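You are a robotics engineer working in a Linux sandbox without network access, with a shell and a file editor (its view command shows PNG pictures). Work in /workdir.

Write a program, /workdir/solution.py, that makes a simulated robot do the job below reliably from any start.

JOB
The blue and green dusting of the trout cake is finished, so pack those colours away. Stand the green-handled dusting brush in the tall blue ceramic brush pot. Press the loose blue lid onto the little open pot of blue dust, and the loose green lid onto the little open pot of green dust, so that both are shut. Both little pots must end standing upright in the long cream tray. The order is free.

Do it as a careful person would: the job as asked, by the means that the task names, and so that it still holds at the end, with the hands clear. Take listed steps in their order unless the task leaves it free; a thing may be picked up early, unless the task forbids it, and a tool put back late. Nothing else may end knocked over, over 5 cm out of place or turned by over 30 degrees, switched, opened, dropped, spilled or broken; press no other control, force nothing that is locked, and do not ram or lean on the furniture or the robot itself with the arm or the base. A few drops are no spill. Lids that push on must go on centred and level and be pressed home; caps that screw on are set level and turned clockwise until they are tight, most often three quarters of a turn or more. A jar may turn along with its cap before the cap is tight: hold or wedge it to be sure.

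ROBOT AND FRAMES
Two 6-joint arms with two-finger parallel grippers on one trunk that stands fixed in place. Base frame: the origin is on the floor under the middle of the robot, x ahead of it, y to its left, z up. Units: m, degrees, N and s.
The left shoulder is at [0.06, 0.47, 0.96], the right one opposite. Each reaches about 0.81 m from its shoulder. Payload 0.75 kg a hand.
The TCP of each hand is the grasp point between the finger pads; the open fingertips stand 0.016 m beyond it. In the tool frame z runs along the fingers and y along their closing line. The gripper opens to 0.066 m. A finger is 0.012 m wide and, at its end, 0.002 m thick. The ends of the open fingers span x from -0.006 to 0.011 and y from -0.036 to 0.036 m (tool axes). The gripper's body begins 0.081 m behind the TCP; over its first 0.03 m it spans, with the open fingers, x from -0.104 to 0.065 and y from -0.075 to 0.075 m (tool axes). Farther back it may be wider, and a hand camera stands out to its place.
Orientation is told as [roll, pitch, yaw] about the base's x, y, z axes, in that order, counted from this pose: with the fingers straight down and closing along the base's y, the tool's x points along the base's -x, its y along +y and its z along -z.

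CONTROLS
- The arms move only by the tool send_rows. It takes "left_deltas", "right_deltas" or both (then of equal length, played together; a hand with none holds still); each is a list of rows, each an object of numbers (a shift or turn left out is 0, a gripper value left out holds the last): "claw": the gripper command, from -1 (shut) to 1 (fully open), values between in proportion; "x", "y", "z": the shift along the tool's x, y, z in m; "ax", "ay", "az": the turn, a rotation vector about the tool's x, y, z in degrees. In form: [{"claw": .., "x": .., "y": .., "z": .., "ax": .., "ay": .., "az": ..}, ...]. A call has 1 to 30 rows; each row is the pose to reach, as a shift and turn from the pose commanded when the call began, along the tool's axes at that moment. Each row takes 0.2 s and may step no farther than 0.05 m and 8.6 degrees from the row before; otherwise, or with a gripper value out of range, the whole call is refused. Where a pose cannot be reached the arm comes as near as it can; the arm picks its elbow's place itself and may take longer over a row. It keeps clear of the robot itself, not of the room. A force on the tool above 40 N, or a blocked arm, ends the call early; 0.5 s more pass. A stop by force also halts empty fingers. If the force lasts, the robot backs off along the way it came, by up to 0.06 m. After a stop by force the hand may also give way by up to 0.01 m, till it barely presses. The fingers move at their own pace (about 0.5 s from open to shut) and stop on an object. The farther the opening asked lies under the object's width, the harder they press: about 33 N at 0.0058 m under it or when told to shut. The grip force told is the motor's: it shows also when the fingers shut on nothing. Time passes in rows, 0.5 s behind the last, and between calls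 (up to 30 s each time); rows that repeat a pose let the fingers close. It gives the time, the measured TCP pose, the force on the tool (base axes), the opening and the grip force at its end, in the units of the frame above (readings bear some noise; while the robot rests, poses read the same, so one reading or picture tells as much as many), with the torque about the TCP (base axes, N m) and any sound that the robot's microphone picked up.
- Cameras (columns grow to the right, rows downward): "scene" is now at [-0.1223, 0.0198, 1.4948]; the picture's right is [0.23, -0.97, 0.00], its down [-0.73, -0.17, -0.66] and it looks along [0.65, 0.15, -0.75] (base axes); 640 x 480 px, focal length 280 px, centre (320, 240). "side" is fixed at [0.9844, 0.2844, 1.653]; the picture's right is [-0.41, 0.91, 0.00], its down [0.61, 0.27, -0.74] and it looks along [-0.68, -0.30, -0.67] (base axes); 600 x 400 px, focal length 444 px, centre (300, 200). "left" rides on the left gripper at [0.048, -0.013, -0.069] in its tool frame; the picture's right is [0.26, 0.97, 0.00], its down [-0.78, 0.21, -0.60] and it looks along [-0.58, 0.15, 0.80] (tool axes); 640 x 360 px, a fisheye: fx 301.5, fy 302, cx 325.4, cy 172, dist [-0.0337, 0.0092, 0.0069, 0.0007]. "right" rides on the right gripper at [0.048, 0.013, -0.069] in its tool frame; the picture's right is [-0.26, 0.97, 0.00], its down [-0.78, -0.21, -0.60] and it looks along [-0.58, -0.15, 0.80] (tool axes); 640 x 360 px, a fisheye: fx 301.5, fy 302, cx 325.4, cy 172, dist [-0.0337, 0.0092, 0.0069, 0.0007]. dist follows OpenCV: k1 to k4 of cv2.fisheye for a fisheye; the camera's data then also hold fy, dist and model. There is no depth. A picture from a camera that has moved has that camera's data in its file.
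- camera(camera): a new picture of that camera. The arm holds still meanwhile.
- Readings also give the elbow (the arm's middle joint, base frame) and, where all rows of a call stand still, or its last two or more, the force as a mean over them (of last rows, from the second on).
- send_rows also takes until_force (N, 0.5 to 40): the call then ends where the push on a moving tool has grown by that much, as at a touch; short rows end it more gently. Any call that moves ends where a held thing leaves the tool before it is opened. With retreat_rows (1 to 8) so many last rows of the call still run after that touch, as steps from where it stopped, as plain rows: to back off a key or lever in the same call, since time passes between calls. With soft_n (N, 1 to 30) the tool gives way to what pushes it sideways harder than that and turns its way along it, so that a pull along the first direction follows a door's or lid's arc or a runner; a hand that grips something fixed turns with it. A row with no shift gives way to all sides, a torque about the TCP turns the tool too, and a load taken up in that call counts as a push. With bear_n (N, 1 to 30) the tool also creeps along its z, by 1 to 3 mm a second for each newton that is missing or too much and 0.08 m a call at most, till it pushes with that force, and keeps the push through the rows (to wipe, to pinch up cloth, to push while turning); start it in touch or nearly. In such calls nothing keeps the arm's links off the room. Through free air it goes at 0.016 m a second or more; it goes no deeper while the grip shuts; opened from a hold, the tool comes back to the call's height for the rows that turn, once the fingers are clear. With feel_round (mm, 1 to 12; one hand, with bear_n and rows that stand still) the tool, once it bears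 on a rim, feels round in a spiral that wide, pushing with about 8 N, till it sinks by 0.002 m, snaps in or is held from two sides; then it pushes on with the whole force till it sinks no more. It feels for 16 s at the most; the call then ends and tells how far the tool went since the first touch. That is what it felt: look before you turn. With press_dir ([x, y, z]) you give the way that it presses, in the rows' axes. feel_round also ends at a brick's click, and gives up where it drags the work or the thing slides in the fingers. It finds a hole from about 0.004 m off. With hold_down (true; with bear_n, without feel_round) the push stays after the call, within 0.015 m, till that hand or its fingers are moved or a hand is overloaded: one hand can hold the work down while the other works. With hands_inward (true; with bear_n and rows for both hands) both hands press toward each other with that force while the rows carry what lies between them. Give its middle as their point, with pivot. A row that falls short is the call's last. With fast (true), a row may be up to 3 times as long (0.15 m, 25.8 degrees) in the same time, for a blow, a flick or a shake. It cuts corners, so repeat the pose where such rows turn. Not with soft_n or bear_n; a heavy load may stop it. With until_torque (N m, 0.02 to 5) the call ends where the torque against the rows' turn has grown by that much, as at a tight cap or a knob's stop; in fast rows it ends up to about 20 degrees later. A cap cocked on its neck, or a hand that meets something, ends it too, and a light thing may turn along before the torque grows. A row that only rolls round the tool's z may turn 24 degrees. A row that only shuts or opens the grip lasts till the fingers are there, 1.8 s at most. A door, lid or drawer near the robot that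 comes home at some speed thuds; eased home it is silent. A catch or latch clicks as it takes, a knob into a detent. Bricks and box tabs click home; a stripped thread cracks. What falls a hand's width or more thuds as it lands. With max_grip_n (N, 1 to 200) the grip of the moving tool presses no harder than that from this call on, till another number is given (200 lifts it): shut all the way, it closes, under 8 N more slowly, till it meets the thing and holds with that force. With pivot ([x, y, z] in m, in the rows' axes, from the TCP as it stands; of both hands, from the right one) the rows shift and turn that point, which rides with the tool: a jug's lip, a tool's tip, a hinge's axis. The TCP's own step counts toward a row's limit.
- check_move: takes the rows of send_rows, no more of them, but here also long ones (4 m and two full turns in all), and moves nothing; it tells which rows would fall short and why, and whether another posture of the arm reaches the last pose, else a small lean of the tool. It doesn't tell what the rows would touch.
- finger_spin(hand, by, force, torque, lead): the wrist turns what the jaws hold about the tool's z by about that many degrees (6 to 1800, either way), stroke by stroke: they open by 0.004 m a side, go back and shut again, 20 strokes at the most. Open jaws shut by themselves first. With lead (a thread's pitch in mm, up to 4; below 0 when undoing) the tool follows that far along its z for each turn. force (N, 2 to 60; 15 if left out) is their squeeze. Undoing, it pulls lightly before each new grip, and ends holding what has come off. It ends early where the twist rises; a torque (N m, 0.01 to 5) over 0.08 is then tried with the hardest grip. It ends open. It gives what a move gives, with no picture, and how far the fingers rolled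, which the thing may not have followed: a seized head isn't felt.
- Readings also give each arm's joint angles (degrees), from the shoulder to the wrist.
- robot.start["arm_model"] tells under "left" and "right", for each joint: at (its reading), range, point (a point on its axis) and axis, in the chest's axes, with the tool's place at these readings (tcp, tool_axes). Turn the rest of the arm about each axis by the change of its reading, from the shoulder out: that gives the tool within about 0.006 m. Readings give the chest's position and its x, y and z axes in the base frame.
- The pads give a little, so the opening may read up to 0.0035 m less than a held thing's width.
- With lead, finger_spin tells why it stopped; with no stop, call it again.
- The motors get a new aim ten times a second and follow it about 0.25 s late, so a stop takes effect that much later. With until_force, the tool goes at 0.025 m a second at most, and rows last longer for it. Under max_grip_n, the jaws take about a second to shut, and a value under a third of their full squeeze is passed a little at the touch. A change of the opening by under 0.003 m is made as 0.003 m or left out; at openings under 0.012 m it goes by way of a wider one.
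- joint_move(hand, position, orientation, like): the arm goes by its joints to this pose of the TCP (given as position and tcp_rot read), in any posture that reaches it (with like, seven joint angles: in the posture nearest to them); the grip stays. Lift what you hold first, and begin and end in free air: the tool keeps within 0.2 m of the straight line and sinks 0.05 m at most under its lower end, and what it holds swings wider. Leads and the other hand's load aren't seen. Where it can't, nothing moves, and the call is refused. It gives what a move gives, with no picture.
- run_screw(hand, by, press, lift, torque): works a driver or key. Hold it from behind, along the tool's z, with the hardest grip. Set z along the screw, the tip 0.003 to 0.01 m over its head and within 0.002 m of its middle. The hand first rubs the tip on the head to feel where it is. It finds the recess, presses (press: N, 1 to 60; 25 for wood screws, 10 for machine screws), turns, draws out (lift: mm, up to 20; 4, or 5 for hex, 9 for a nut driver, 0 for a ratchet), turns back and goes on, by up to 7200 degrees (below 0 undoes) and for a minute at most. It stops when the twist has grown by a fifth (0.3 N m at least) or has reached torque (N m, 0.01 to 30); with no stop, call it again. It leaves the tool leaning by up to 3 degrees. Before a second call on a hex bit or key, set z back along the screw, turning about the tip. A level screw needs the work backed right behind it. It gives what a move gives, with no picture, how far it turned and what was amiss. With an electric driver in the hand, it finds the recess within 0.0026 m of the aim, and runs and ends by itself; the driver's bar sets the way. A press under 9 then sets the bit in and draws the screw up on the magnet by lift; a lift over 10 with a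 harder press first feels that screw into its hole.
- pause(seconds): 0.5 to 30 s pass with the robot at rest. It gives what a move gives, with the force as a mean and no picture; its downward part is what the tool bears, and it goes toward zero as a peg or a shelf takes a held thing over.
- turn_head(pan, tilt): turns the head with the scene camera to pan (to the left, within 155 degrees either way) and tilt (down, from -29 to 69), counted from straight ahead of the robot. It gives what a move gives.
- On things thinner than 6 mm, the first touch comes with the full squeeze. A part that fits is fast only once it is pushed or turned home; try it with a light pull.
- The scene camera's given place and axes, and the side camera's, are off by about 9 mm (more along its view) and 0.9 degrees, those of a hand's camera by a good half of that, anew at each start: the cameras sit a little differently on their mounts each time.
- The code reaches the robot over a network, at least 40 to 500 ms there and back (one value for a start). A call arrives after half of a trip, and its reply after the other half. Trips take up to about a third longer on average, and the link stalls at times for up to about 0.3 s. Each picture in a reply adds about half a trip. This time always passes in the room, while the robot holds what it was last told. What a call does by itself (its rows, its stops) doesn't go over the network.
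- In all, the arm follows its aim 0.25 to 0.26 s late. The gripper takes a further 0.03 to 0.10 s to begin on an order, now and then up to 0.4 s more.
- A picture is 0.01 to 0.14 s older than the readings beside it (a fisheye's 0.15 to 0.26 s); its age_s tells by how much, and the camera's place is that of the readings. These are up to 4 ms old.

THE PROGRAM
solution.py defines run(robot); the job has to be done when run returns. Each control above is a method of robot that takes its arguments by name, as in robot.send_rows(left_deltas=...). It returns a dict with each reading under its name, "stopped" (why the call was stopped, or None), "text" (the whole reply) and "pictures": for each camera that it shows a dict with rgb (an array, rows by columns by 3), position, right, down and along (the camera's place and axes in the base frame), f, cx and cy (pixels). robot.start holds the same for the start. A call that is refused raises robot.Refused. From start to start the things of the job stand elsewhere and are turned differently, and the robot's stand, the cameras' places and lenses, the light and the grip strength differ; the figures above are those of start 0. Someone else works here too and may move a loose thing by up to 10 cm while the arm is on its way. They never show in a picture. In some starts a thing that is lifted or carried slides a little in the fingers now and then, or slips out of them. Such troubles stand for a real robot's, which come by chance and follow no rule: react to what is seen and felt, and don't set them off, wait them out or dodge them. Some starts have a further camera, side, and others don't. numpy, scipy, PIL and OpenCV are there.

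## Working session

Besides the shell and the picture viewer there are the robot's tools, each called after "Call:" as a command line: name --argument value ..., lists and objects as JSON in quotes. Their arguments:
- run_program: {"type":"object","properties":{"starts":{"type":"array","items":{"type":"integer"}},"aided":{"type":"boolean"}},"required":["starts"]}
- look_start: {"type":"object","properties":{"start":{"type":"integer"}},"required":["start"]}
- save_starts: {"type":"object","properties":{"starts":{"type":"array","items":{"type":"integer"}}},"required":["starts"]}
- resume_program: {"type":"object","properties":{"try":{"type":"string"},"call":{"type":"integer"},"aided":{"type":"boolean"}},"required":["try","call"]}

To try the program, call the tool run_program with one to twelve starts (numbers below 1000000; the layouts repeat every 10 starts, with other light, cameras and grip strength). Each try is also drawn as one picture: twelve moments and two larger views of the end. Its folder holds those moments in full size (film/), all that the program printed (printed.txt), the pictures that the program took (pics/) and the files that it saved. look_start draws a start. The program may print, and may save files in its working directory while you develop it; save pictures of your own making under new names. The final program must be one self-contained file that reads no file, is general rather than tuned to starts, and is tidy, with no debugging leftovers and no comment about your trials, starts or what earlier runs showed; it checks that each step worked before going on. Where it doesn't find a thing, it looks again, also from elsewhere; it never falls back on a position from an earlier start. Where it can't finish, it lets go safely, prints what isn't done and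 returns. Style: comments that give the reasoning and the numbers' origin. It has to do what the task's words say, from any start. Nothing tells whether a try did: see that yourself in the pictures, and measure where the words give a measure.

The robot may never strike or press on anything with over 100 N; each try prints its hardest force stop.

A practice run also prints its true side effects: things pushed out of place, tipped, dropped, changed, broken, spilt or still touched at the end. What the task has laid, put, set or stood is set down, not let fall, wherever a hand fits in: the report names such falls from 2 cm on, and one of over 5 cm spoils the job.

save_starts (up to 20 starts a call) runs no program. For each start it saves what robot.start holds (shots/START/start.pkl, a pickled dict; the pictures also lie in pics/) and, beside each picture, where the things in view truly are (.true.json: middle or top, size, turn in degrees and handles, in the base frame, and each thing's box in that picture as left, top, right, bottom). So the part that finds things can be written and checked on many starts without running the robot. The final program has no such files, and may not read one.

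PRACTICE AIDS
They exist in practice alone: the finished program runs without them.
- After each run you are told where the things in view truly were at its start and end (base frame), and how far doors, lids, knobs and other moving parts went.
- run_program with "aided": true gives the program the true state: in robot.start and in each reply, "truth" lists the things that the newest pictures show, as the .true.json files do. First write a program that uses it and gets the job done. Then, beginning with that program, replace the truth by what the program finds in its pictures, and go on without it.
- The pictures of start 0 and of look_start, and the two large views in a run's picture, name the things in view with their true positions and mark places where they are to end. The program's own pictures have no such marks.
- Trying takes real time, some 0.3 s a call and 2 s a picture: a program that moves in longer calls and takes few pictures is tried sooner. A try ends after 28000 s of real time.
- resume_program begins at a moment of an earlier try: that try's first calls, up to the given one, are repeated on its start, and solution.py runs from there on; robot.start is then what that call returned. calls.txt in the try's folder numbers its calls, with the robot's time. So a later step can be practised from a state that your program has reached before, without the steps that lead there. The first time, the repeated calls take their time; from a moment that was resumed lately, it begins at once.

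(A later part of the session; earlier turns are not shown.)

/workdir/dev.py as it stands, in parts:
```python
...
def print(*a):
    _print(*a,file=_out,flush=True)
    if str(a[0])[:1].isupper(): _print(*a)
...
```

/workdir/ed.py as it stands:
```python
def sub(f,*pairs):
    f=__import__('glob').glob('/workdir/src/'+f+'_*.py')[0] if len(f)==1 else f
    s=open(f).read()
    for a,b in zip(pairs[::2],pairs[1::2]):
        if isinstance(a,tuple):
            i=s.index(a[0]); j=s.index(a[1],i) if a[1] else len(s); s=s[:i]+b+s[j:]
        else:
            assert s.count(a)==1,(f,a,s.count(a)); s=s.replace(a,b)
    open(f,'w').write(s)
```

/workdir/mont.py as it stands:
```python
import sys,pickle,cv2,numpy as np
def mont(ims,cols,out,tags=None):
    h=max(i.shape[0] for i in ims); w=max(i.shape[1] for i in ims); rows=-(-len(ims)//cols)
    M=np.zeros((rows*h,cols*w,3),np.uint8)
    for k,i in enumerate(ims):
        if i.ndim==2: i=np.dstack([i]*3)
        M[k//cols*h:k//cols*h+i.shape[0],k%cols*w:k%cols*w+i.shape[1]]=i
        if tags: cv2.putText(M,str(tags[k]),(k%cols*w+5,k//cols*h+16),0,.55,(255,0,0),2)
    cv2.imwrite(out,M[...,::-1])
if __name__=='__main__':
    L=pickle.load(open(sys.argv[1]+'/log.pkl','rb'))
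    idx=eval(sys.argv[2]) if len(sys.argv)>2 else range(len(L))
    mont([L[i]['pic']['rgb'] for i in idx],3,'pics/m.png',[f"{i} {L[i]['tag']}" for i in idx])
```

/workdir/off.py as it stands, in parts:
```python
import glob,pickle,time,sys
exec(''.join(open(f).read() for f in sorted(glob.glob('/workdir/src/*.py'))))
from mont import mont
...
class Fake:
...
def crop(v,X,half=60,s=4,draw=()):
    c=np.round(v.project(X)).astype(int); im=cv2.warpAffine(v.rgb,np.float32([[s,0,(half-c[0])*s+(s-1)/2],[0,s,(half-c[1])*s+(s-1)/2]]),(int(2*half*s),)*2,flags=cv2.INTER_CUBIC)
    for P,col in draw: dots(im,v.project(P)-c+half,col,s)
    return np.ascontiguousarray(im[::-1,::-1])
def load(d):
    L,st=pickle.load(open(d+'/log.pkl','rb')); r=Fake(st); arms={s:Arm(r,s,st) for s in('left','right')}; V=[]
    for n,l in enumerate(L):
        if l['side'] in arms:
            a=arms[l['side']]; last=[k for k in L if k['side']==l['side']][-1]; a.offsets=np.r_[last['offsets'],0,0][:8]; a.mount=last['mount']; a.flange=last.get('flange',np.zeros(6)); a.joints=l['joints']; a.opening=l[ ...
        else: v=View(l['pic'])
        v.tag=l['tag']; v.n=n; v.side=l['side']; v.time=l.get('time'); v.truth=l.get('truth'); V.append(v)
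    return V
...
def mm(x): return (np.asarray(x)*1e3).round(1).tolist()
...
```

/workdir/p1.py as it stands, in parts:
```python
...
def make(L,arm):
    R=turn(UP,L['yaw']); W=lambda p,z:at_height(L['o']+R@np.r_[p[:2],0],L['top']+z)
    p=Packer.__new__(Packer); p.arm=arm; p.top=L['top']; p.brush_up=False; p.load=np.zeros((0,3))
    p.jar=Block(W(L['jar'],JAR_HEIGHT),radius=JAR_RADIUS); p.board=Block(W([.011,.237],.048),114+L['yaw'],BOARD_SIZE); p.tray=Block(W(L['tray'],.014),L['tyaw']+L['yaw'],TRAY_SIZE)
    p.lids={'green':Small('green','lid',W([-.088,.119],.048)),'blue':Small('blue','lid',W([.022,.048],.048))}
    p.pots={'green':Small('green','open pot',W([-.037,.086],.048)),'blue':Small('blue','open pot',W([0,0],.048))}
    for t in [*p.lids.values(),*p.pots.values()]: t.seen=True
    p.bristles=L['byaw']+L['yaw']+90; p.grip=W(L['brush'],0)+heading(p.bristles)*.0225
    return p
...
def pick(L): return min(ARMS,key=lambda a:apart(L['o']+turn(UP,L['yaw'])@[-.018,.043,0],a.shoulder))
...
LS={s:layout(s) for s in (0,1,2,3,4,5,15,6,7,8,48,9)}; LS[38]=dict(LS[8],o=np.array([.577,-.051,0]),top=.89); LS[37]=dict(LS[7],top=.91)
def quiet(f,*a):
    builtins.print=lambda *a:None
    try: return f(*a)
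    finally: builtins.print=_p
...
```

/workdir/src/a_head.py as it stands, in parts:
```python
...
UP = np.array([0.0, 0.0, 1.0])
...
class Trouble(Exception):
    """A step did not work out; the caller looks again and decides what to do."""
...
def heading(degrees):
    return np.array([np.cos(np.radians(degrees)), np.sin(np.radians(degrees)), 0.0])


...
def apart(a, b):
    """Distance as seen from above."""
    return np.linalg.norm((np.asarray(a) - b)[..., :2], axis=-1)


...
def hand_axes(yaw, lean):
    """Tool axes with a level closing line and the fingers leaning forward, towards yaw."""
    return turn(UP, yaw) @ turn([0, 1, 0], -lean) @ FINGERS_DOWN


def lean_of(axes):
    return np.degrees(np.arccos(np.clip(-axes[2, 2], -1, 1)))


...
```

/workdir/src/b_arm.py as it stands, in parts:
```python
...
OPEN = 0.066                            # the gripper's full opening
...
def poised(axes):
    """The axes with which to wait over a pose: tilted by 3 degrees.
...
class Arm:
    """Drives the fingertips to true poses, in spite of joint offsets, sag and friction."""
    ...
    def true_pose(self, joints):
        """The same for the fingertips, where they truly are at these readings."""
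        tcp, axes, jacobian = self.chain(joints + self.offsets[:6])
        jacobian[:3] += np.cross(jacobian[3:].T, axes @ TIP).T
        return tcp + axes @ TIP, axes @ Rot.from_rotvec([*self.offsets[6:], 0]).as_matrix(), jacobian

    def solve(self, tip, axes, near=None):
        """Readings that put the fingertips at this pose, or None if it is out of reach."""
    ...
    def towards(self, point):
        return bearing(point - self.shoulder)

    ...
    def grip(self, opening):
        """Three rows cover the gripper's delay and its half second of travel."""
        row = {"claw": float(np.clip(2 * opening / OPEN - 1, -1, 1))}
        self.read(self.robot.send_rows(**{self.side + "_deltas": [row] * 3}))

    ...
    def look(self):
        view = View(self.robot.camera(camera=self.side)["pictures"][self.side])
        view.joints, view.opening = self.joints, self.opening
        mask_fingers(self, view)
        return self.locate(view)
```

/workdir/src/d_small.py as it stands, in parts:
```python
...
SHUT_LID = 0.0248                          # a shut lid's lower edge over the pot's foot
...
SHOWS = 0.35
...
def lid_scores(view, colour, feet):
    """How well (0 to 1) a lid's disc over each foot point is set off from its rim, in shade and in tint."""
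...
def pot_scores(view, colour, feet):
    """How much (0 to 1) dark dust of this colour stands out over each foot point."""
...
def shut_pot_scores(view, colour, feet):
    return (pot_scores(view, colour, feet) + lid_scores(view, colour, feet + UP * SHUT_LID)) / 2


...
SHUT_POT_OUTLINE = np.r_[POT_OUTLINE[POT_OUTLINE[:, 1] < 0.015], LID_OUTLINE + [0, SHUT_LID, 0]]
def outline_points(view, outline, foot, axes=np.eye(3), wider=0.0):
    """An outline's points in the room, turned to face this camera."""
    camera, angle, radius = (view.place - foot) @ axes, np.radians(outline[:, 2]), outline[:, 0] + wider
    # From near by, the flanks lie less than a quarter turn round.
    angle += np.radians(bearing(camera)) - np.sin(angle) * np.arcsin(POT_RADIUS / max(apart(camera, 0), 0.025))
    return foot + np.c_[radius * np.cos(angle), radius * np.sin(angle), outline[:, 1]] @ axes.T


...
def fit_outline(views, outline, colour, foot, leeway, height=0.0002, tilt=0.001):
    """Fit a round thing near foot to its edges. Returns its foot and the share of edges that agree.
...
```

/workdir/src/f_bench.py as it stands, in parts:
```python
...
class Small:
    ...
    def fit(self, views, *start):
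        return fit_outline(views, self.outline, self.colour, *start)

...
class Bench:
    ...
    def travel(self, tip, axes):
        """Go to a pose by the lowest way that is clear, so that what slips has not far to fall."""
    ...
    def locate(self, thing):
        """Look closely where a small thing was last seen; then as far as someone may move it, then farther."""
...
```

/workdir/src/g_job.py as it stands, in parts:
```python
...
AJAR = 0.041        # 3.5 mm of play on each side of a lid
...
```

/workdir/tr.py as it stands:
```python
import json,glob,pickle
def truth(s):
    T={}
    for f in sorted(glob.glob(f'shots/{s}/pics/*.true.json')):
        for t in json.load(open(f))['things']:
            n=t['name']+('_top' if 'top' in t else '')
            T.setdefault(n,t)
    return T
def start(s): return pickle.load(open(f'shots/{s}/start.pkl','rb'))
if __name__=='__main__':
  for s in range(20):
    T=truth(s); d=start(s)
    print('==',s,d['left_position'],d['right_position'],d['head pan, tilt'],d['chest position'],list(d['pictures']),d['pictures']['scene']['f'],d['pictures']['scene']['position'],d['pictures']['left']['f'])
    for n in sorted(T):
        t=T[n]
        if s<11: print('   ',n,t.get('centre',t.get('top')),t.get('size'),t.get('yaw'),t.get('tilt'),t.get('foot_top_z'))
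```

```bash
cd /workdir && cut -c1-200 runs/033_start98/dev.txt | grep -v '^   ' | head -90; cat dev.py
```

```text
head jar [402.0, -288.0, 900.0] 0.63
head blue [576.0, -162.0, 949.0] 0.74
head green [546.0, -72.0, 949.0] 0.68
top 0.9094249270298969 right [ 0.   0.1  0.1  2.  -2.3  0.3 -0.  -0.2] [ -6.2 -10.6   4.1  -0.4  -0.2   0.1]
board [601.0, 91.0, 958.4] 110.0 0.48
board [599.0, 92.0, 958.4] 110.0 0.41
jar [398.6, -271.4, 909.4] 0.98 view 6
tray [588.0, -198.0, 923.4] 157.5 0.61 view 6
  spot the blue open pot 0.2 [567.0, -147.0, 958.4] 0.78
  spot the green open pot 0.2 [537.0, -57.0, 958.4] 0.76
  spot the blue lid 0.2 [597.0, -99.0, 958.4] 0.79
  spot the green lid 0.2 [493.0, -19.0, 958.4] 0.86
== shut green 72.4
  spot the green open pot 0.03 [541.0, -55.0, 958.4] 0.73
  fit the green open pot [541.2, -54.8, 958.4] 0.91 view 21
  spot the green lid 0.03 [493.0, -19.0, 958.4] 0.99
  fit the green lid [493.1, -18.4, 958.0] 0.88 view 24
take the green lid [-0.2, 0.0, -0.0] 0.9 view 27
down t 122.0 [-0.6, -0.6, 0.3] D [0.0, -0.2, -0.5, 0.0, 0.2, 0.0] F [-7.0, -9.0, 1.0] w 0.0409 0.0
grip t 123.5 [0.0, 0.0, 0.0] D [0.0, -0.2, -0.4, 0.0, 0.2, 0.0] F [-8.0, -11.0, 0.0] w 0.0325 33.0
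held [0.2, 0.0, 0.3] [0.6, -0.2, 0.1] 0.83 lean 34 view 28
held [0.6, -0.2, 0.1] [0.8, -0.3, -0.2] 0.6 lean 36 view 29
  spot the green open pot 0.03 [541.2, -52.8, 958.4] 0.8
  fit the green open pot [540.6, -54.4, 957.8] 0.81 view 29
over 3 slide 0.0 [1.6, 1.4, -20.4]
seat t 136.9 [-0.7, -1.8, 3.3] D [0.3, 0.0, -1.0, -0.4, 0.4, 0.4] F [-18.0, -16.0, -4.0] w 0.0325 32.8
push rise 27.9 t 139.0 [-0.9, -1.6, 3.3] D [-0.0, 0.2, -0.2, -0.0, 0.2, -0.0] F [-2.0, -2.0, 6.0] w 0.0325 33.0
held [0.6, -0.2, 0.1] [0.8, -0.3, -0.1] 0.62 lean 36 view 32
  spot the green open pot 0.03 [538.6, -54.4, 958.4] 0.8
  fit the green open pot [541.1, -54.5, 957.9] 0.81 view 32
over 3 slide 0.0 [1.1, -0.7, -21.9]
seat t 150.6 [-1.5, 0.0, 1.1] D [0.3, -0.2, -0.9, -0.5, 0.2, 0.5] F [-9.0, -9.0, -1.0] w 0.0325 32.8
push rise 25.5 t 152.7 [-1.7, 0.3, 0.9] D [-0.0, 0.2, -0.4, 0.0, 0.3, 0.1] F [-2.0, -2.0, 6.0] w 0.0325 33.1
press 8 t 154.8 [-0.1, -0.0, -0.1] D [0.1, 0.7, -0.1, -0.3, 0.6, 0.2] F [-5.0, -4.0, 8.0] w 0.0325 32.8
press 14 t 156.8 [-0.4, -0.0, -0.2] D [0.0, 1.5, 0.3, 0.1, 1.1, 0.1] F [-2.0, -2.0, 14.0] w 0.0325 32.8
press 20 t 158.9 [-1.3, 1.2, -1.2] D [-0.1, 2.3, 0.6, -0.1, 1.3, -0.0] F [11.0, 10.0, 25.0] w 0.0325 33.4 heard: snap
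== stow green 164.8
board [598.7, 89.1, 958.4] 109.625 0.29
tray [586.4, -198.7, 923.4] 157.5 0.68 view 35
  known [586.4, -198.7, 923.4] 157.5 0.68
  spot the green shut pot 0.03 [539.1, -54.5, 958.4] 0.71
  fit the green shut pot [540.0, -54.7, 958.0] 0.78 view 38
plan [607.3, -226.9, 913.4] [7.9, 18.5] [30]
take the green shut pot [-4.5, -3.0, 0.0] 0.33 view 41
Trouble: the green shut pot is not where it was.
== stow green 200.9
board [597.9, 89.8, 958.4] 109.625 0.28
tray [588.1, -200.5, 923.4] 158.0 0.69 view 42
  known [588.1, -200.5, 923.4] 158.0 0.69
  spot the green shut pot 0.03 [540.0, -54.7, 958.4] 0.68
  fit the green shut pot [539.9, -54.7, 958.2] 0.74 view 45
plan [653.8, -214.1, 913.4] [7.9, 20.5] [30]
take the green shut pot [-4.6, -2.7, -0.0] 0.39 view 48
Trouble: the green shut pot is not where it was.
== stow green 236.2
board [600.5, 90.1, 958.4] 109.625 0.28
tray [588.0, -200.7, 923.4] 158.0 0.68 view 49
  known [588.0, -200.7, 923.4] 158.0 0.68
  spot the green shut pot 0.03 [539.9, -54.7, 958.4] 0.71
  fit the green shut pot [540.0, -54.6, 958.1] 0.75 view 52
plan [656.0, -208.7, 913.4] [7.9, 18.5] [30]
take the green shut pot [-3.9, -4.0, 0.0] 0.32 view 55
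Trouble: the green shut pot is not where it was.
== shut blue 271.8
  spot the blue open pot 0.03 [571.0, -141.0, 958.4] 0.84
  fit the blue open pot [569.5, -143.8, 957.8] 0.9 view 56
  spot the blue lid 0.03 [595.0, -97.0, 958.4] 0.86
  fit the blue lid [595.0, -98.1, 958.1] 0.79 view 59
take the blue lid [-1.1, 0.0, -0.0] 0.75 view 62
down t 303.7 [0.5, 0.1, -0.3] D [0.0, -0.2, -0.6, 0.1, 0.1, -0.0] F [-16.0, -12.0, -2.0] w 0.0409 0.0
grip t 305.1 [0.0, 0.0, 0.0] D [-0.1, -0.4, -0.4, 0.2, 0.1, -0.1] F [-18.0, -14.0, -0.0] w 0.0322 32.7
held [0.7, -0.0, -1.0] [0.9, 0.0, -1.0] 0.79 lean 34 view 63
held [0.9, 0.0, -1.0] [1.2, -0.2, -1.2] 0.83 lean 36 view 64
  spot the blue open pot 0.03 [569.5, -145.8, 958.4] 0.79
  fit the blue open pot [570.1, -143.6, 957.8] 0.69 view 64
over 3 slide 0.0 [1.9, -0.3, -21.5]
seat t 318.4 [-1.1, 0.1, 1.5] D [-0.0, -0.1, -0.8, 0.3, 0.1, -0.3] F [-13.0, -9.0, -2.0] w 0.0322 32.7
push rise 26.0 t 320.5 [-1.5, -0.1, 1.3] D [-0.1, 0.2, -0.3, 0.2, 0.2, -0.1] F [-1.0, -1.0, 6.0] w 0.0322 32.9
press 8 t 322.6 [-0.0, 0.0, -0.2] D [-0.0, 0.7, -0.1, 0.0, 0.6, -0.1] F [-2.0, -1.0, 8.0] w 0.0322 32.2
press 14 t 324.7 [-0.7, 0.3, -0.4] D [0.0, 1.5, 0.4, -0.2, 0.8, 0.2] F [3.0, 2.0, 16.0] w 0.0322 32.6
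press 20 t 326.8 [-1.4, 0.7, -1.4] D [-0.1, 2.2, 0.7, -0.1, 1.1, 0.2] F [3.0, 3.0, 21.0] w 0.0322 32.8 heard: snap
== stow blue 333.3
board [598.9, 90.1, 958.4] 110.0 0.29
tray [588.3, -197.9, 923.4] 157.0 0.67 view 67
  known [588.3, -197.9, 923.4] 157.0 0.67
  spot the blue shut pot 0.03 [570.1, -143.6, 958.4] 0.7
  fit the blue shut pot [570.8, -143.6, 957.8] 0.82 view 70
plan [608.9, -226.2, 913.4] [8.2, 18.5] [26]
take the blue shut pot [-0.6, -0.4, -0.0] 0.66 view 73
down t 366.2 [0.9, -0.5, 24.3] D [0.2, -0.5, 0.2, -0.2, -0.3, 0.4] F [3.0, 2.0, 7.0] w 0.0409 0.1


# ---- dev only
import pickle as _pk
_LOG=[]; TAG=['']
_look=Arm.look
def _look2(s):
    o=s.robot.camera(camera=s.side); pic=o['pictures'][s.side]
    class P:
        def camera(_,camera): return o
    r=s.robot; s.robot=P(); v=_look(s); s.robot=r
    import sys; f=sys._getframe(1)
    _LOG.append(dict(tag=TAG[0] or f.f_back.f_code.co_name+'.'+f.f_code.co_name,side=s.side,pic=pic,joints=s.joints,opening=s.opening,offsets=s.offsets.copy(),mount=s.mount.copy(),truth=o.get('truth'),time=s.reply['time'])); v.n=len(_LOG)-1; v.truth=things(o) if o.get('truth') else None
    return v
Arm.look=_look2
def things(o):
    T={}
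    for t in o['truth'] if isinstance(o['truth'],list) else o['truth']['things']: T[t['name']+('_top' if 'top' in t else '')]=t
    return T
def extra(o): return [l for l in o['text'].split('\n') if not l.startswith(('time:','left','right','chest','head'))]
def mm(x): return (np.asarray(x)*1e3).round(1).tolist()
def say(a,t,ref=0): print(t,'t',a.reply['time'],mm((a.tip-ref)@turn(UP,a.towards(a.tip))),'D',np.degrees(a.aim-a.joints).round(1).tolist(),'F',a.force.round(0).tolist(),'w',a.opening,a.reply[a.side+'_finger_force'],*extra(a.reply))
def tsay(a,c):
    if not a.reply.get('truth'): return
    T=things(a.reply); l=T.get(c+' pot lid',{}); p=T.get(c+' dust pot',{})
    if l and p: print('     TRUE lid-pot',mm((np.array(l['centre'])-p['centre'])@turn(UP,a.towards(a.tip))),l.get('tilt'),'pot',p.get('centre'),p.get('tilt'),T.get('wooden turntable',{}).get('now'))
def bsay(a):
    print('     q',np.degrees(a.joints).round())
    if not a.reply.get('truth'): return
    T=things(a.reply); print('     TRUE',T.get('dusting brush'),T.get('brush pot',{}).get('centre'))
def head_view(robot):
    o=robot.camera(camera='scene'); _LOG.append(dict(tag='head',side='scene',pic=o['pictures']['scene'],truth=o.get('truth'))); v=View(o['pictures']['scene']); v.n=len(_LOG)-1; return v
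_out=open('dev.txt','w'); _print=print
def print(*a):
    _print(*a,file=_out,flush=True)
    if str(a[0])[:1].isupper(): _print(*a)
_run=run
def run(robot):
    try: _run(robot)
    finally: _pk.dump((_LOG,{k:v for k,v in robot.start.items() if k!='pictures'}),open('log.pkl','wb'))
```

```bash
cd /workdir && cat > w1.py <<'E'
from off import *
L,st=pickle.load(open('runs/033_start98/log.pkl','rb'))
def loadn(d):
    L,st=pickle.load(open(d+'/log.pkl','rb')); r=Fake(st); arms={s:Arm(r,s,st) for s in('left','right')}
    def get(n):
        l=L[n]; a=arms[l['side']]; a.offsets=l['offsets']; a.mount=l['mount']; a.joints=l['joints']; a.opening=l['opening']; r.pic=l['pic']; v=a.look(); v.tip=a.tip; v.tool=a.axes; v.n=n; v.tag=l['tag']; return v
    return get,L
if __name__=='__main__':
    get,_=loadn('runs/033_start98')
    foot=np.array([.540,-.0547,.958]); ims=[]
    for n in (41,48,55):
        v=get(n); f,sh=fit_outline([v],SHUT_POT_OUTLINE,'green',foot,0.005)
        print(n,mm(f-foot),sh,shut_pot_scores(v,'green',foot),lid_scores(v,'green',foot+UP*SHUT_LID),pot_scores(v,'green',foot), fit_outline([v],SHUT_POT_OUTLINE,'green',foot,0.002)[1],lean_of(v.tool))
        ims.append(crop(v,foot+UP*.015,90,2.5,[(outline_points(v,SHUT_POT_OUTLINE,foot),(255,0,0)),(outline_points(v,SHUT_POT_OUTLINE,f),(0,0,255))]))
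    get,_=loadn('runs/033_start95')
    for n in (37,59,126):
        v=get(n); ims.append(crop(v,v.tip-UP*.035,90,2.5))
    mont(ims,3,'pics/m.png')
E
python3 w1.py
```

```text
41 [-4.5, -3.0, 0.0] 0.3333333333333333 0.21169993 0.0 0.42339987 0.44594594594594594 32.34304943678365
48 [-0.4, 0.3, 0.0] 0.5609756097560976 0.22141598 0.0 0.44283196 0.5609756097560976 32.08003511609422
55 [-3.4, -4.1, -0.0] 0.3088235294117647 0.21765739 0.0 0.43531477 0.43037974683544306 32.11830373780382
```

View /workdir/pics/m.png

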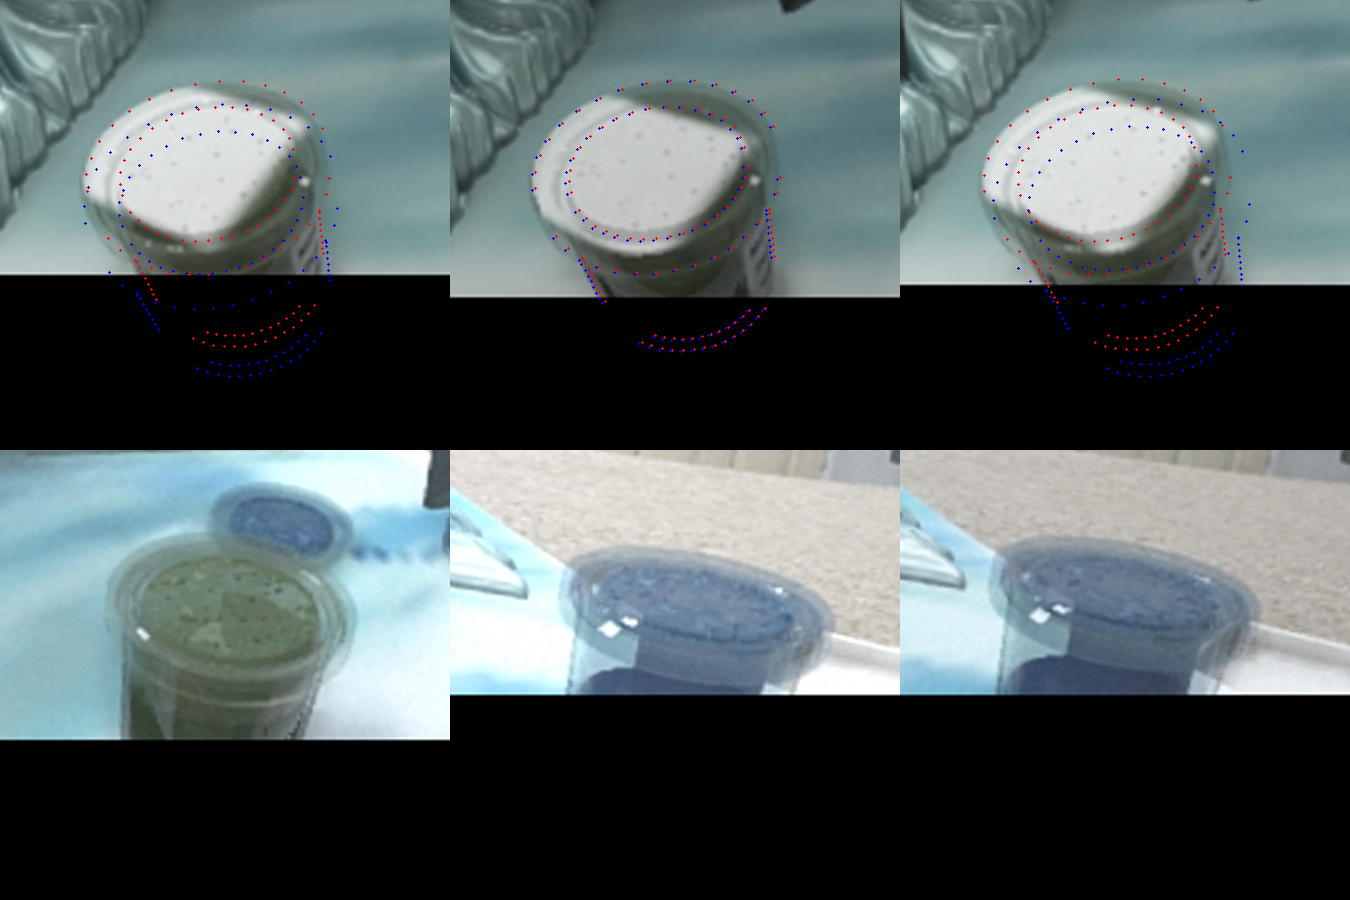

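```bash
cd /workdir && cp -r src src_033 && cat > w2.py <<'E'
from p1 import *
a=ARMS[0]; a.offsets[:6]=np.radians([0,0,-.3,0,1.4,-.5])
import types
foot=np.array([.58,.174,.9415])
def q(tip,ax):
    j=np.r_[a.home[0]+np.radians(a.towards(tip)-a.towards(a.home_tcp))*a.hinges[0,2],np.radians([15,80,0,70,0])]
    for _ in range(80):
        at,aa,J=a.true_pose(j); m=np.r_[tip-at,Rot.from_matrix(ax@aa.T).as_rotvec()]; s=np.linalg.solve(J.T@J+1e-6*np.eye(6),J.T@m); j+=s*min(1,.5/abs(s).max())
    return np.degrees(j).round(1)
for lean in (46,50,54,58):
    ax=hand_axes(a.towards(foot),lean)
    print(lean,q(foot+UP*.0215,ax),q(foot+UP*.05,poised(ax)),q(np.array([.683,.066,.918]),ax))
print(np.degrees(a.limits).round())
E
python3 w2.py
```

```text
46 [29.6 21.4 88.4  0.  23.2  0.4] [30.4 18.9 87.7 -4.9 24.2  3.7] [33.8 62.2 23.1 -3.9 47.7  5.9]
50 [29.6 20.2 92.4  0.  16.3  0.4] [30.4 17.8 91.7 -6.2 17.3  5.1] [33.9 56.  37.3 -5.4 35.8  7.5]
54 [29.6 19.4 96.   0.   9.5  0.4] [30.3 16.9 95.4 -9.1 10.5  7.9] [33.9 52.9 45.7 -7.4 26.7  9.5]
58 [29.6 19.  99.4  0.1  2.6  0.3] [ 30.3  16.5  98.8 -19.5   3.7  18.3] [ 34.   50.9  51.9 -10.9  18.6  13. ]
[[-172.  172.]
 [-101.   67.]
 [  40.  175.]
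 [-172.  172.]
 [-102.  123.]
 [-172.  172.]]
```

```bash
cd /workdir && python3 p1.py > /tmp/p1_before.txt; cat > /tmp/e.py <<'E'
import sys; sys.path.insert(0,'/workdir')
from ed import sub
sub('b','''    def towards(self, point):
''','''    def can_descend(self, tip, axes):
        """Whether the hand can wait over a pose and come down on it, even if it turns out 4 mm nearer or farther."""
        outward = heading(self.towards(tip)) * 0.004
        poses = (tip + outward, axes), (tip - outward - UP * 0.008, axes), (tip + outward + UP * 0.03, poised(axes))
        return all(self.solve(*pose) is not None for pose in poses)

    def towards(self, point):
''')
sub('g','''        facing, asides = self.arm.towards(tip), np.arange(-70, 71, 10)
        usual, strictness = (facing, 5e-5) if usual is None else (usual, 2e-4)
''','''        asides = np.arange(-70, 71, 10)
        usual, strictness = (self.arm.towards(tip), 5e-5) if usual is None else (usual, 2e-4)
''','''        merits, hover = rooms - strictness * abs(asides), tip + UP * 0.025 + heading(facing) * 0.004
''','''        merits = rooms - strictness * abs(asides)
''','''self.arm.solve(hover, poses[best][1]) is not None:''','''self.arm.can_descend(*poses[best]):''')
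E
python3 /tmp/e.py; python3 p1.py > /tmp/p1_after.txt; cat /tmp/p1_before.txt; echo; diff /tmp/p1_before.txt /tmp/p1_after.txt | grep '^>'
```

```text
Traceback (most recent call last):
  File "/workdir/p1.py", line 47, in <module>
    p=make(L,pick(L)); t=time.time(); o=quiet(job,p); print(s,*o,round(time.time()-t)); ims.append(draw(p))
                                        ~~~~~^^^^^^^
  File "/workdir/p1.py", line 42, in quiet
    try: return f(*a)
                ~^^^^
  File "/workdir/p1.py", line 27, in job
    pl,a,b=p.plan_stow(pot); pot.foot=pl; pl=pl+UP*POT_GRIP
           ~~~~~~~~~~~^^^^^
  File "<string>", line 1396, in plan_stow
AttributeError: 'Packer' object has no attribute 'blocked'. Did you mean: 'blocks'?
Traceback (most recent call last):
  File "/workdir/p1.py", line 47, in <module>
    p=make(L,pick(L)); t=time.time(); o=quiet(job,p); print(s,*o,round(time.time()-t)); ims.append(draw(p))
                                        ~~~~~^^^^^^^
  File "/workdir/p1.py", line 42, in quiet
    try: return f(*a)
                ~^^^^
  File "/workdir/p1.py", line 27, in job
    pl,a,b=p.plan_stow(pot); pot.foot=pl; pl=pl+UP*POT_GRIP
           ~~~~~~~~~~~^^^^^
  File "<string>", line 1402, in plan_stow
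AttributeError: 'Packer' object has no attribute 'blocked'. Did you mean: 'blocks'?
```

```bash
cd /workdir && sed -i 's/p.brush_up=False;/p.brush_up=False; p.blocked=[];/' p1.py && sed -i "s#glob.glob('/workdir/src/\*.py')#glob.glob('/workdir/'+__import__('os').environ.get('SRC','src')+'/*.py')#" off.py && (SRC=src_033 python3 p1.py > /tmp/p1_before.txt & python3 p1.py > /tmp/p1_after.txt; wait); cat /tmp/p1_before.txt; echo; diff /tmp/p1_before.txt /tmp/p1_after.txt | grep '^>'; ls shots | sort -n | tr '\n' ' '
```

```text
0 ('L', 10, 0, 9.8) ('S', 10, 25.3, 574, 24) ('L', 30, -35, 3.6) ('S', 30, 15.5, 538, 19) (1, 30) 6
1 ('L', 10, 0, 9.8) ('S', 34, 13.8, 661, 12) ('L', 22, -49, 3.8) ('S', 38, 9.4, 672, 12) (1, 30) 7
2 ('L', 10, 0, 9.8) ('S', 10, 10.3, 514, 24) ('L', 10, -42, 5.2) ('S', 10, 18.3, 564, 20) (1, 30) 5
3 ('L', 18, 0, 9.7) ('S', 26, 9.4, 632, 12) ('L', 34, -37, 4.7) ('S', 38, 9.3, 683, 14) (1, 30) 6
4 ('L', 10, 0, 9.8) ('S', 10, 25.3, 526, 35) ('L', 10, -45, 3.0) ('S', 10, 14.5, 571, 18) (1, 30) 8
5 ('L', 10, 0, 9.8) ('S', 30, 25.0, 650, 36) ('L', 10, -36, 5.2) ('S', 18, 10.5, 600, 18) (1, 30) 10
15 ('L', 10, 0, 9.8) ('S', 38, 10.4, 684, 18) ('L', 22, -35, 3.5) ('S', 54, 10.2, 738, 14) (1, 30) 11
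6 ('L', 18, 0, 9.7) ('S', 18, 14.1, 572, 18) ('L', 34, -40, 6.4) ('S', 30, 11.7, 622, 18) (1, 30) 8
7 ('L', 22, 0, 9.6) ('S', 38, 10.1, 627, 8) ('L', 34, -37, 5.1) ('S', 38, 2.7, 675, 6) (1, 30) 6
8 ('L', 30, 0, 9.5) ('S', 30, 14.2, 638, 20) ('L', 34, 15, 9.1) ('S', 22, 10.6, 587, 18) (1, 30) 5
48 ('L', 10, 0, 9.8) ('S', 46, 3.2, 713, 18) ('L', 26, -34, 2.9) ('S', 38, 3.5, 675, 6) (1, 30) 8
9 ('L', 10, 0, 9.8) ('S', 22, 13.8, 620, 24) ('L', 22, -48, 4.6) ('S', 22, 10.5, 616, 14) (1, 30) 8
38 ('L', 54, 0, 9.2) ('S', 46, 15.9, 692, 20) ('L', 54, 41, 6.0) ('S', 38, 13.0, 643, 18) (1, 10) 3
37 ('L', 22, 0, 9.6) ('S', 38, 10.1, 627, 8) ('L', 34, -37, 5.1) ('S', 38, 1.9, 671, 6) (1, 30) 6

> 0 ('L', 10, 0, 9.8) ('S', 10, 23.3, 583, 26) ('L', 26, -35, 3.3) ('S', 26, 17.2, 541, 21) (1, 30) 8
> 1 ('L', 10, 0, 9.8) ('S', 30, 14.2, 656, 12) ('L', 18, -39, 4.7) ('S', 38, 10.6, 672, 12) (1, 30) 10
> 2 ('L', 10, 0, 9.8) ('S', 10, 10.3, 514, 24) ('L', 10, -42, 5.2) ('S', 10, 18.3, 564, 20) (1, 30) 7
> 3 ('L', 18, 0, 9.7) ('S', 26, 10.3, 637, 12) ('L', 34, -37, 4.7) ('S', 38, 9.7, 690, 14) (1, 30) 9
> 4 ('L', 10, 0, 9.8) ('S', 10, 25.3, 526, 35) ('L', 10, -45, 3.0) ('S', 10, 15.6, 578, 18) (1, 30) 10
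> 5 ('L', 10, 0, 9.8) ('S', 18, 11.2, 606, 18) ('L', 10, -36, 5.2) ('S', 30, 19.6, 656, 36) (1, 30) 13
> 15 ('L', 10, 0, 9.8) ('S', 42, 12.9, 708, 36) ('L', 18, -45, 5.7) ('S', 34, 10.6, 666, 12) (1, 30) 15
> 6 ('L', 14, 0, 9.8) ('S', 14, 11.3, 589, 16) ('L', 30, -40, 3.7) ('S', 30, 9.9, 604, 12) (1, 30) 11
> 7 ('L', 18, 0, 9.7) ('S', 38, 10.1, 627, 8) ('L', 34, -37, 5.1) ('S', 38, 3.5, 680, 6) (1, 30) 8
> 8 ('L', 30, 0, 9.5) ('S', 30, 14.2, 638, 20) ('L', 30, 15, 9.5) ('S', 22, 10.6, 587, 18) (1, 30) 8
> 48 ('L', 10, 0, 9.8) ('S', 46, 5.6, 721, 12) ('L', 26, -34, 2.9) ('S', 38, 3.5, 675, 6) (1, 30) 10
> 9 ('L', 10, 0, 9.8) ('S', 18, 22.9, 610, 18) ('L', 18, -48, 3.0) ('S', 22, 10.8, 620, 18) (1, 30) 12
> 38 ('L', 46, 9, 9.3) ('S', 46, 15.9, 692, 20) ('L', 54, 41, 6.0) ('S', 34, 13.3, 643, 18) (1, 10) 6
> 37 ('L', 18, 0, 9.7) ('S', 42, 10.5, 627, 8) ('L', 34, -37, 5.1) ('S', 38, 3.5, 680, 6) (1, 30) 9
0 1 2 3 4 5 6 7 8 9 10 11 12 13 14 15 16 17 18 19 40 41 42 43 44 45 46 47 48 49 50 51 52 53 54 55 56 57 58 59 60 61 62 63 64 65 66 67 68 69 70 71 72 74 76 77 78 79 82 87 88 92 98 102 108 112 118 122 128 138 148 158 168 178 188 198 208 218 228 238 
```

```bash
cd /workdir && cat > /tmp/e.py <<'E'
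import sys; sys.path.insert(0,'/workdir')
from ed import sub
sub('b',('    def can_descend','    def towards'),'''    def can_descend(self, tip, axes):
        """Whether the hand can wait over a pose, come down and rise again, even if it is 4 mm nearer or farther.

        The elbow is straightest when the hand is far and high, the wrist when it is near and low.
        """
        out, up = heading(self.towards(tip)) * 0.004, UP * 0.025
        poses = (tip + out + up, axes), (tip - out - up / 3, axes), (tip - out + up, poised(axes))
        return all(self.solve(*pose) is not None for pose in poses)

''')
E
python3 /tmp/e.py; cat > p7.py <<'E'
from p1 import *
# jitter round known hard stands
for k in range(int(sys.argv[1]),int(sys.argv[2])):
    r=np.random.default_rng(k); s=(15,15,48,38,7,3,1)[k%7]; L=dict(LS[s]); L['o']=L['o']+[*r.uniform(-.012,.012,2),0]; L['tray']=L['tray']+[*r.uniform(-.008,.008,2),0]; L['tyaw']+=r.uniform(-5,5); L['top']=r.uniform(.888,.912); L['yaw']+=r.uniform(-2,2)
    p=make(L,pick(L)); o=quiet(job,p); print(k,s,*o,flush=True)
E
(python3 p7.py 0 21 > /tmp/a.txt & python3 p7.py 21 42 > /tmp/b.txt; wait); cat /tmp/a.txt /tmp/b.txt | sort -k2,2n -s
```

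```text
6 1 ('L', 10, 0, 9.8) ('S', 34, 13.4, 669, 12) ('L', 22, -50, 2.7) ('S', 38, 9.3, 675, 12) (1, 30)
13 1 ('L', 10, 0, 9.8) ('S', 30, 10.3, 652, 12) ('L', 22, -48, 4.5) ('S', 42, 10.3, 694, 12) (1, 30)
20 1 ('L', 10, 0, 9.8) ('S', 30, 14.4, 648, 12) ('L', 18, -47, 3.7) ('S', 34, 10.6, 661, 12) (1, 30)
27 1 ('L', 10, 0, 9.8) ('S', 30, 9.9, 654, 18) ('L', 22, -47, 5.2) ('S', 42, 8.8, 698, 12) (1, 30)
34 1 ('L', 10, 0, 9.8) ('S', 30, 13.9, 648, 12) ('L', 18, -40, 5.0) ('S', 34, 9.8, 650, 18) (1, 30)
41 1 ('L', 10, 0, 9.8) ('S', 34, 13.8, 662, 12) ('L', 22, -48, 4.7) ('S', 38, 8.0, 676, 12) (1, 30)
5 3 ('L', 18, 0, 9.7) ('S', 34, 12.0, 671, 14) ('L', 34, -35, 4.1) ('S', 34, 10.4, 627, 12) (1, 30)
12 3 ('L', 14, 0, 9.8) ('S', 26, 10.5, 633, 18) ('L', 34, -37, 4.7) ('S', 30, 10.9, 586, 12) (1, 30)
19 3 ('L', 18, 0, 9.7) ('S', 30, 11.4, 645, 18) ('L', 34, -37, 4.9) ('S', 34, 9.5, 602, 12) (1, 30)
26 3 ('L', 18, 0, 9.7) ('S', 30, 10.0, 650, 16) ('L', 38, -38, 5.7) ('S', 34, 9.6, 606, 12) (1, 30)
33 3 ('L', 18, 0, 9.7) ('S', 30, 9.7, 645, 12) ('L', 34, -38, 5.2) ('S', 42, 10.2, 695, 14) (1, 30)
40 3 ('L', 22, 0, 9.6) ('S', 42, 11.5, 692, 14) ('L', 38, -36, 4.8) ('S', 38, 11.1, 644, 12) (1, 30)
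4 7 ('L', 22, 0, 9.6) ('S', 38, 8.3, 645, 8) ('L', 34, -38, 5.6) ('S', 38, 3.5, 684, 6) (1, 30)
11 7 ('L', 18, 0, 9.7) ('S', 42, 8.3, 621, 12) ('L', 34, -36, 4.4) ('S', 38, 3.5, 674, 12) (1, 30)
18 7 ('L', 18, 0, 9.7) ('S', 42, 8.3, 624, 9) ('L', 34, -38, 5.2) ('S', 38, 3.5, 674, 12) (1, 30)
25 7 ('L', 18, 0, 9.7) ('S', 30, 10.1, 622, 8) ('L', 34, -41, 5.7) ('S', 38, 3.5, 676, 6) (1, 30)
32 7 ('L', 18, 0, 9.7) ('S', 34, 9.3, 629, 12) ('L', 34, -39, 6.2) ('S', 38, 3.4, 679, 6) (1, 30)
39 7 ('L', 22, 0, 9.6) ('S', 30, 8.7, 625, 12) ('L', 34, -36, 4.4) ('S', 38, 3.5, 674, 6) (1, 30)
0 15 ('L', 10, 0, 9.8) ('S', 42, 9.9, 691, 24) ('L', 26, -36, 3.7) ('S', 58, 9.4, 744, 14) (1, 30)
1 15 ('L', 10, 0, 9.8) ('S', 42, 12.9, 701, 36) ('L', 22, -36, 3.6) ('S', 34, 10.7, 658, 12) (1, 30)
7 15 ('L', 10, 0, 9.8) ('S', 38, 10.2, 680, 30) ('L', 22, -32, 2.7) ('S', 58, 9.6, 742, 14) (1, 30)
8 15 ('L', 10, 0, 9.8) ('S', 34, 12.4, 664, 12) ('L', 18, -44, 6.3) ('S', 50, 11.6, 724, 12) (1, 30)
14 15 ('L', 10, 0, 9.8) ('S', 42, 8.5, 693, 12) ('L', 22, -36, 3.8) ('S', 58, 8.4, 747, 14) (1, 30)
15 15 ('L', 10, 0, 9.8) ('S', 42, 9.7, 700, 24) ('L', 22, -35, 3.5) ('S', 34, 9.7, 664, 12) (1, 30)
21 15 ('L', 10, 0, 9.8) ('S', 42, 9.6, 696, 18) ('L', 22, -34, 3.3) ('S', 58, 6.4, 743, 20) (1, 30)
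22 15 ('L', 10, 0, 9.8) ('S', 38, 9.1, 669, 12) ('L', 22, -47, 4.8) ('S', 58, 9.6, 734, 14) (1, 30)
28 15 ('L', 10, 0, 9.8) ('S', 42, 12.9, 701, 36) ('L', 22, -36, 3.6) ('S', 34, 6.5, 658, 12) (1, 30)
29 15 ('L', 10, 0, 9.8) ('S', 42, 12.9, 702, 30) ('L', 18, -45, 5.7) ('S', 30, 9.9, 658, 12) (1, 30)
35 15 ('L', 10, 0, 9.8) ('S', 38, 10.3, 687, 24) ('L', 18, -45, 5.6) ('S', 58, 9.1, 737, 14) (1, 30)
36 15 ('L', 10, 0, 9.8) ('S', 38, 10.3, 685, 30) ('L', 22, -36, 3.7) ('S', 54, 7.8, 740, 12) (1, 30)
3 38 ('L', 46, 9, 9.3) ('S', 46, 20.1, 681, 20) ('L', 50, 42, 7.6) ('S', 34, 14.3, 633, 18) (1, 10)
10 38 ('L', 54, 0, 9.2) ('S', 50, 12.4, 656, 24) ('L', 54, 40, 5.6) ('S', 42, 9.6, 700, 20) (1, 10)
17 38 ('L', 54, 0, 9.2) ('S', 50, 19.5, 692, 20) ('L', 54, 41, 6.5) ('S', 38, 14.9, 643, 18) (1, 10)
24 38 ('L', 46, 9, 9.3) ('S', 46, 18.6, 687, 20) ('L', 54, 40, 5.9) ('S', 38, 16.4, 637, 12) (1, 10)
31 38 ('L', 50, 9, 9.2) ('S', 50, 17.0, 687, 26) ('L', 54, 42, 5.6) ('S', 38, 15.4, 637, 12) (1, 10)
38 38 ('L', 50, 0, 9.2) ('S', 46, 12.4, 652, 18) ('L', 50, 40, 7.4) ('S', 42, 13.5, 702, 14) (1, 10)
2 48 ('L', 14, 0, 9.8) ('S', 46, 5.6, 709, 6) ('L', 30, -33, 2.8) ('S', 38, 3.5, 663, 6) (1, 30)
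9 48 ('L', 14, 0, 9.8) ('S', 38, -2.1, 681, 6) ('L', 34, -35, 4.0) ('S', 50, -2.1, 724, 18) (1, 30)
16 48 ('L', 10, 0, 9.8) ('S', 46, 3.1, 714, 12) ('L', 30, -35, 3.7) ('S', 38, 3.5, 676, 6) (1, 30)
23 48 ('L', 14, 0, 9.8) ('S', 50, 4.1, 714, 12) ('L', 34, -42, 2.9) ('S', 38, 3.5, 668, 6) (1, 30)
30 48 ('L', 14, 0, 9.8) ('S', 46, 3.2, 709, 18) ('L', 30, -34, 2.9) ('S', 38, 3.5, 671, 6) (1, 30)
37 48 ('L', 14, 0, 9.8) ('S', 46, 0.9, 711, 6) ('L', 30, -35, 3.6) ('S', 42, 1.2, 671, 6) (1, 30)
```

```bash
cd /workdir && cat > /tmp/e.py <<'E'
import sys; sys.path.insert(0,'/workdir')
from ed import sub
sub('g',('    def take(self','        if height is None:'),'''    def approach(self, thing, axes):
        """Bring the open fingers over a small thing, and make sure that nobody has moved it meanwhile."""
        arm, before = self.arm, thing.foot
        over = before + UP * (thing.height + 0.02), poised(axes)
        arm.grip(AJAR)
        self.travel(*over)
        foot, share = thing.fit([arm.look()], before, 0.005)
        print('take', thing, mm(foot - thing.foot), round(share, 2), 'view', len(_LOG) - 1) #dev
        if share < SHOWS or apart(foot, before) > 0.0045:  # the fingers' play, and the fit's error
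            # Glare on a lid can spoil that one picture, so the close-ups decide.
            arm.grip(OPEN)
            self.locate(thing)
            if apart(thing.foot, before) > 0.002:
                raise Trouble(f"{thing} is not where it was")
            arm.grip(AJAR)
            self.travel(*over)

    def take(self, thing, axes, height):
        """Grip a small thing and lift it a little: the fingertips at a height over its foot, or else on the surface."""
        arm = self.arm
        self.approach(thing, axes)
''')
E
python3 /tmp/e.py; ./mk
```

```text
1691 solution.py
```

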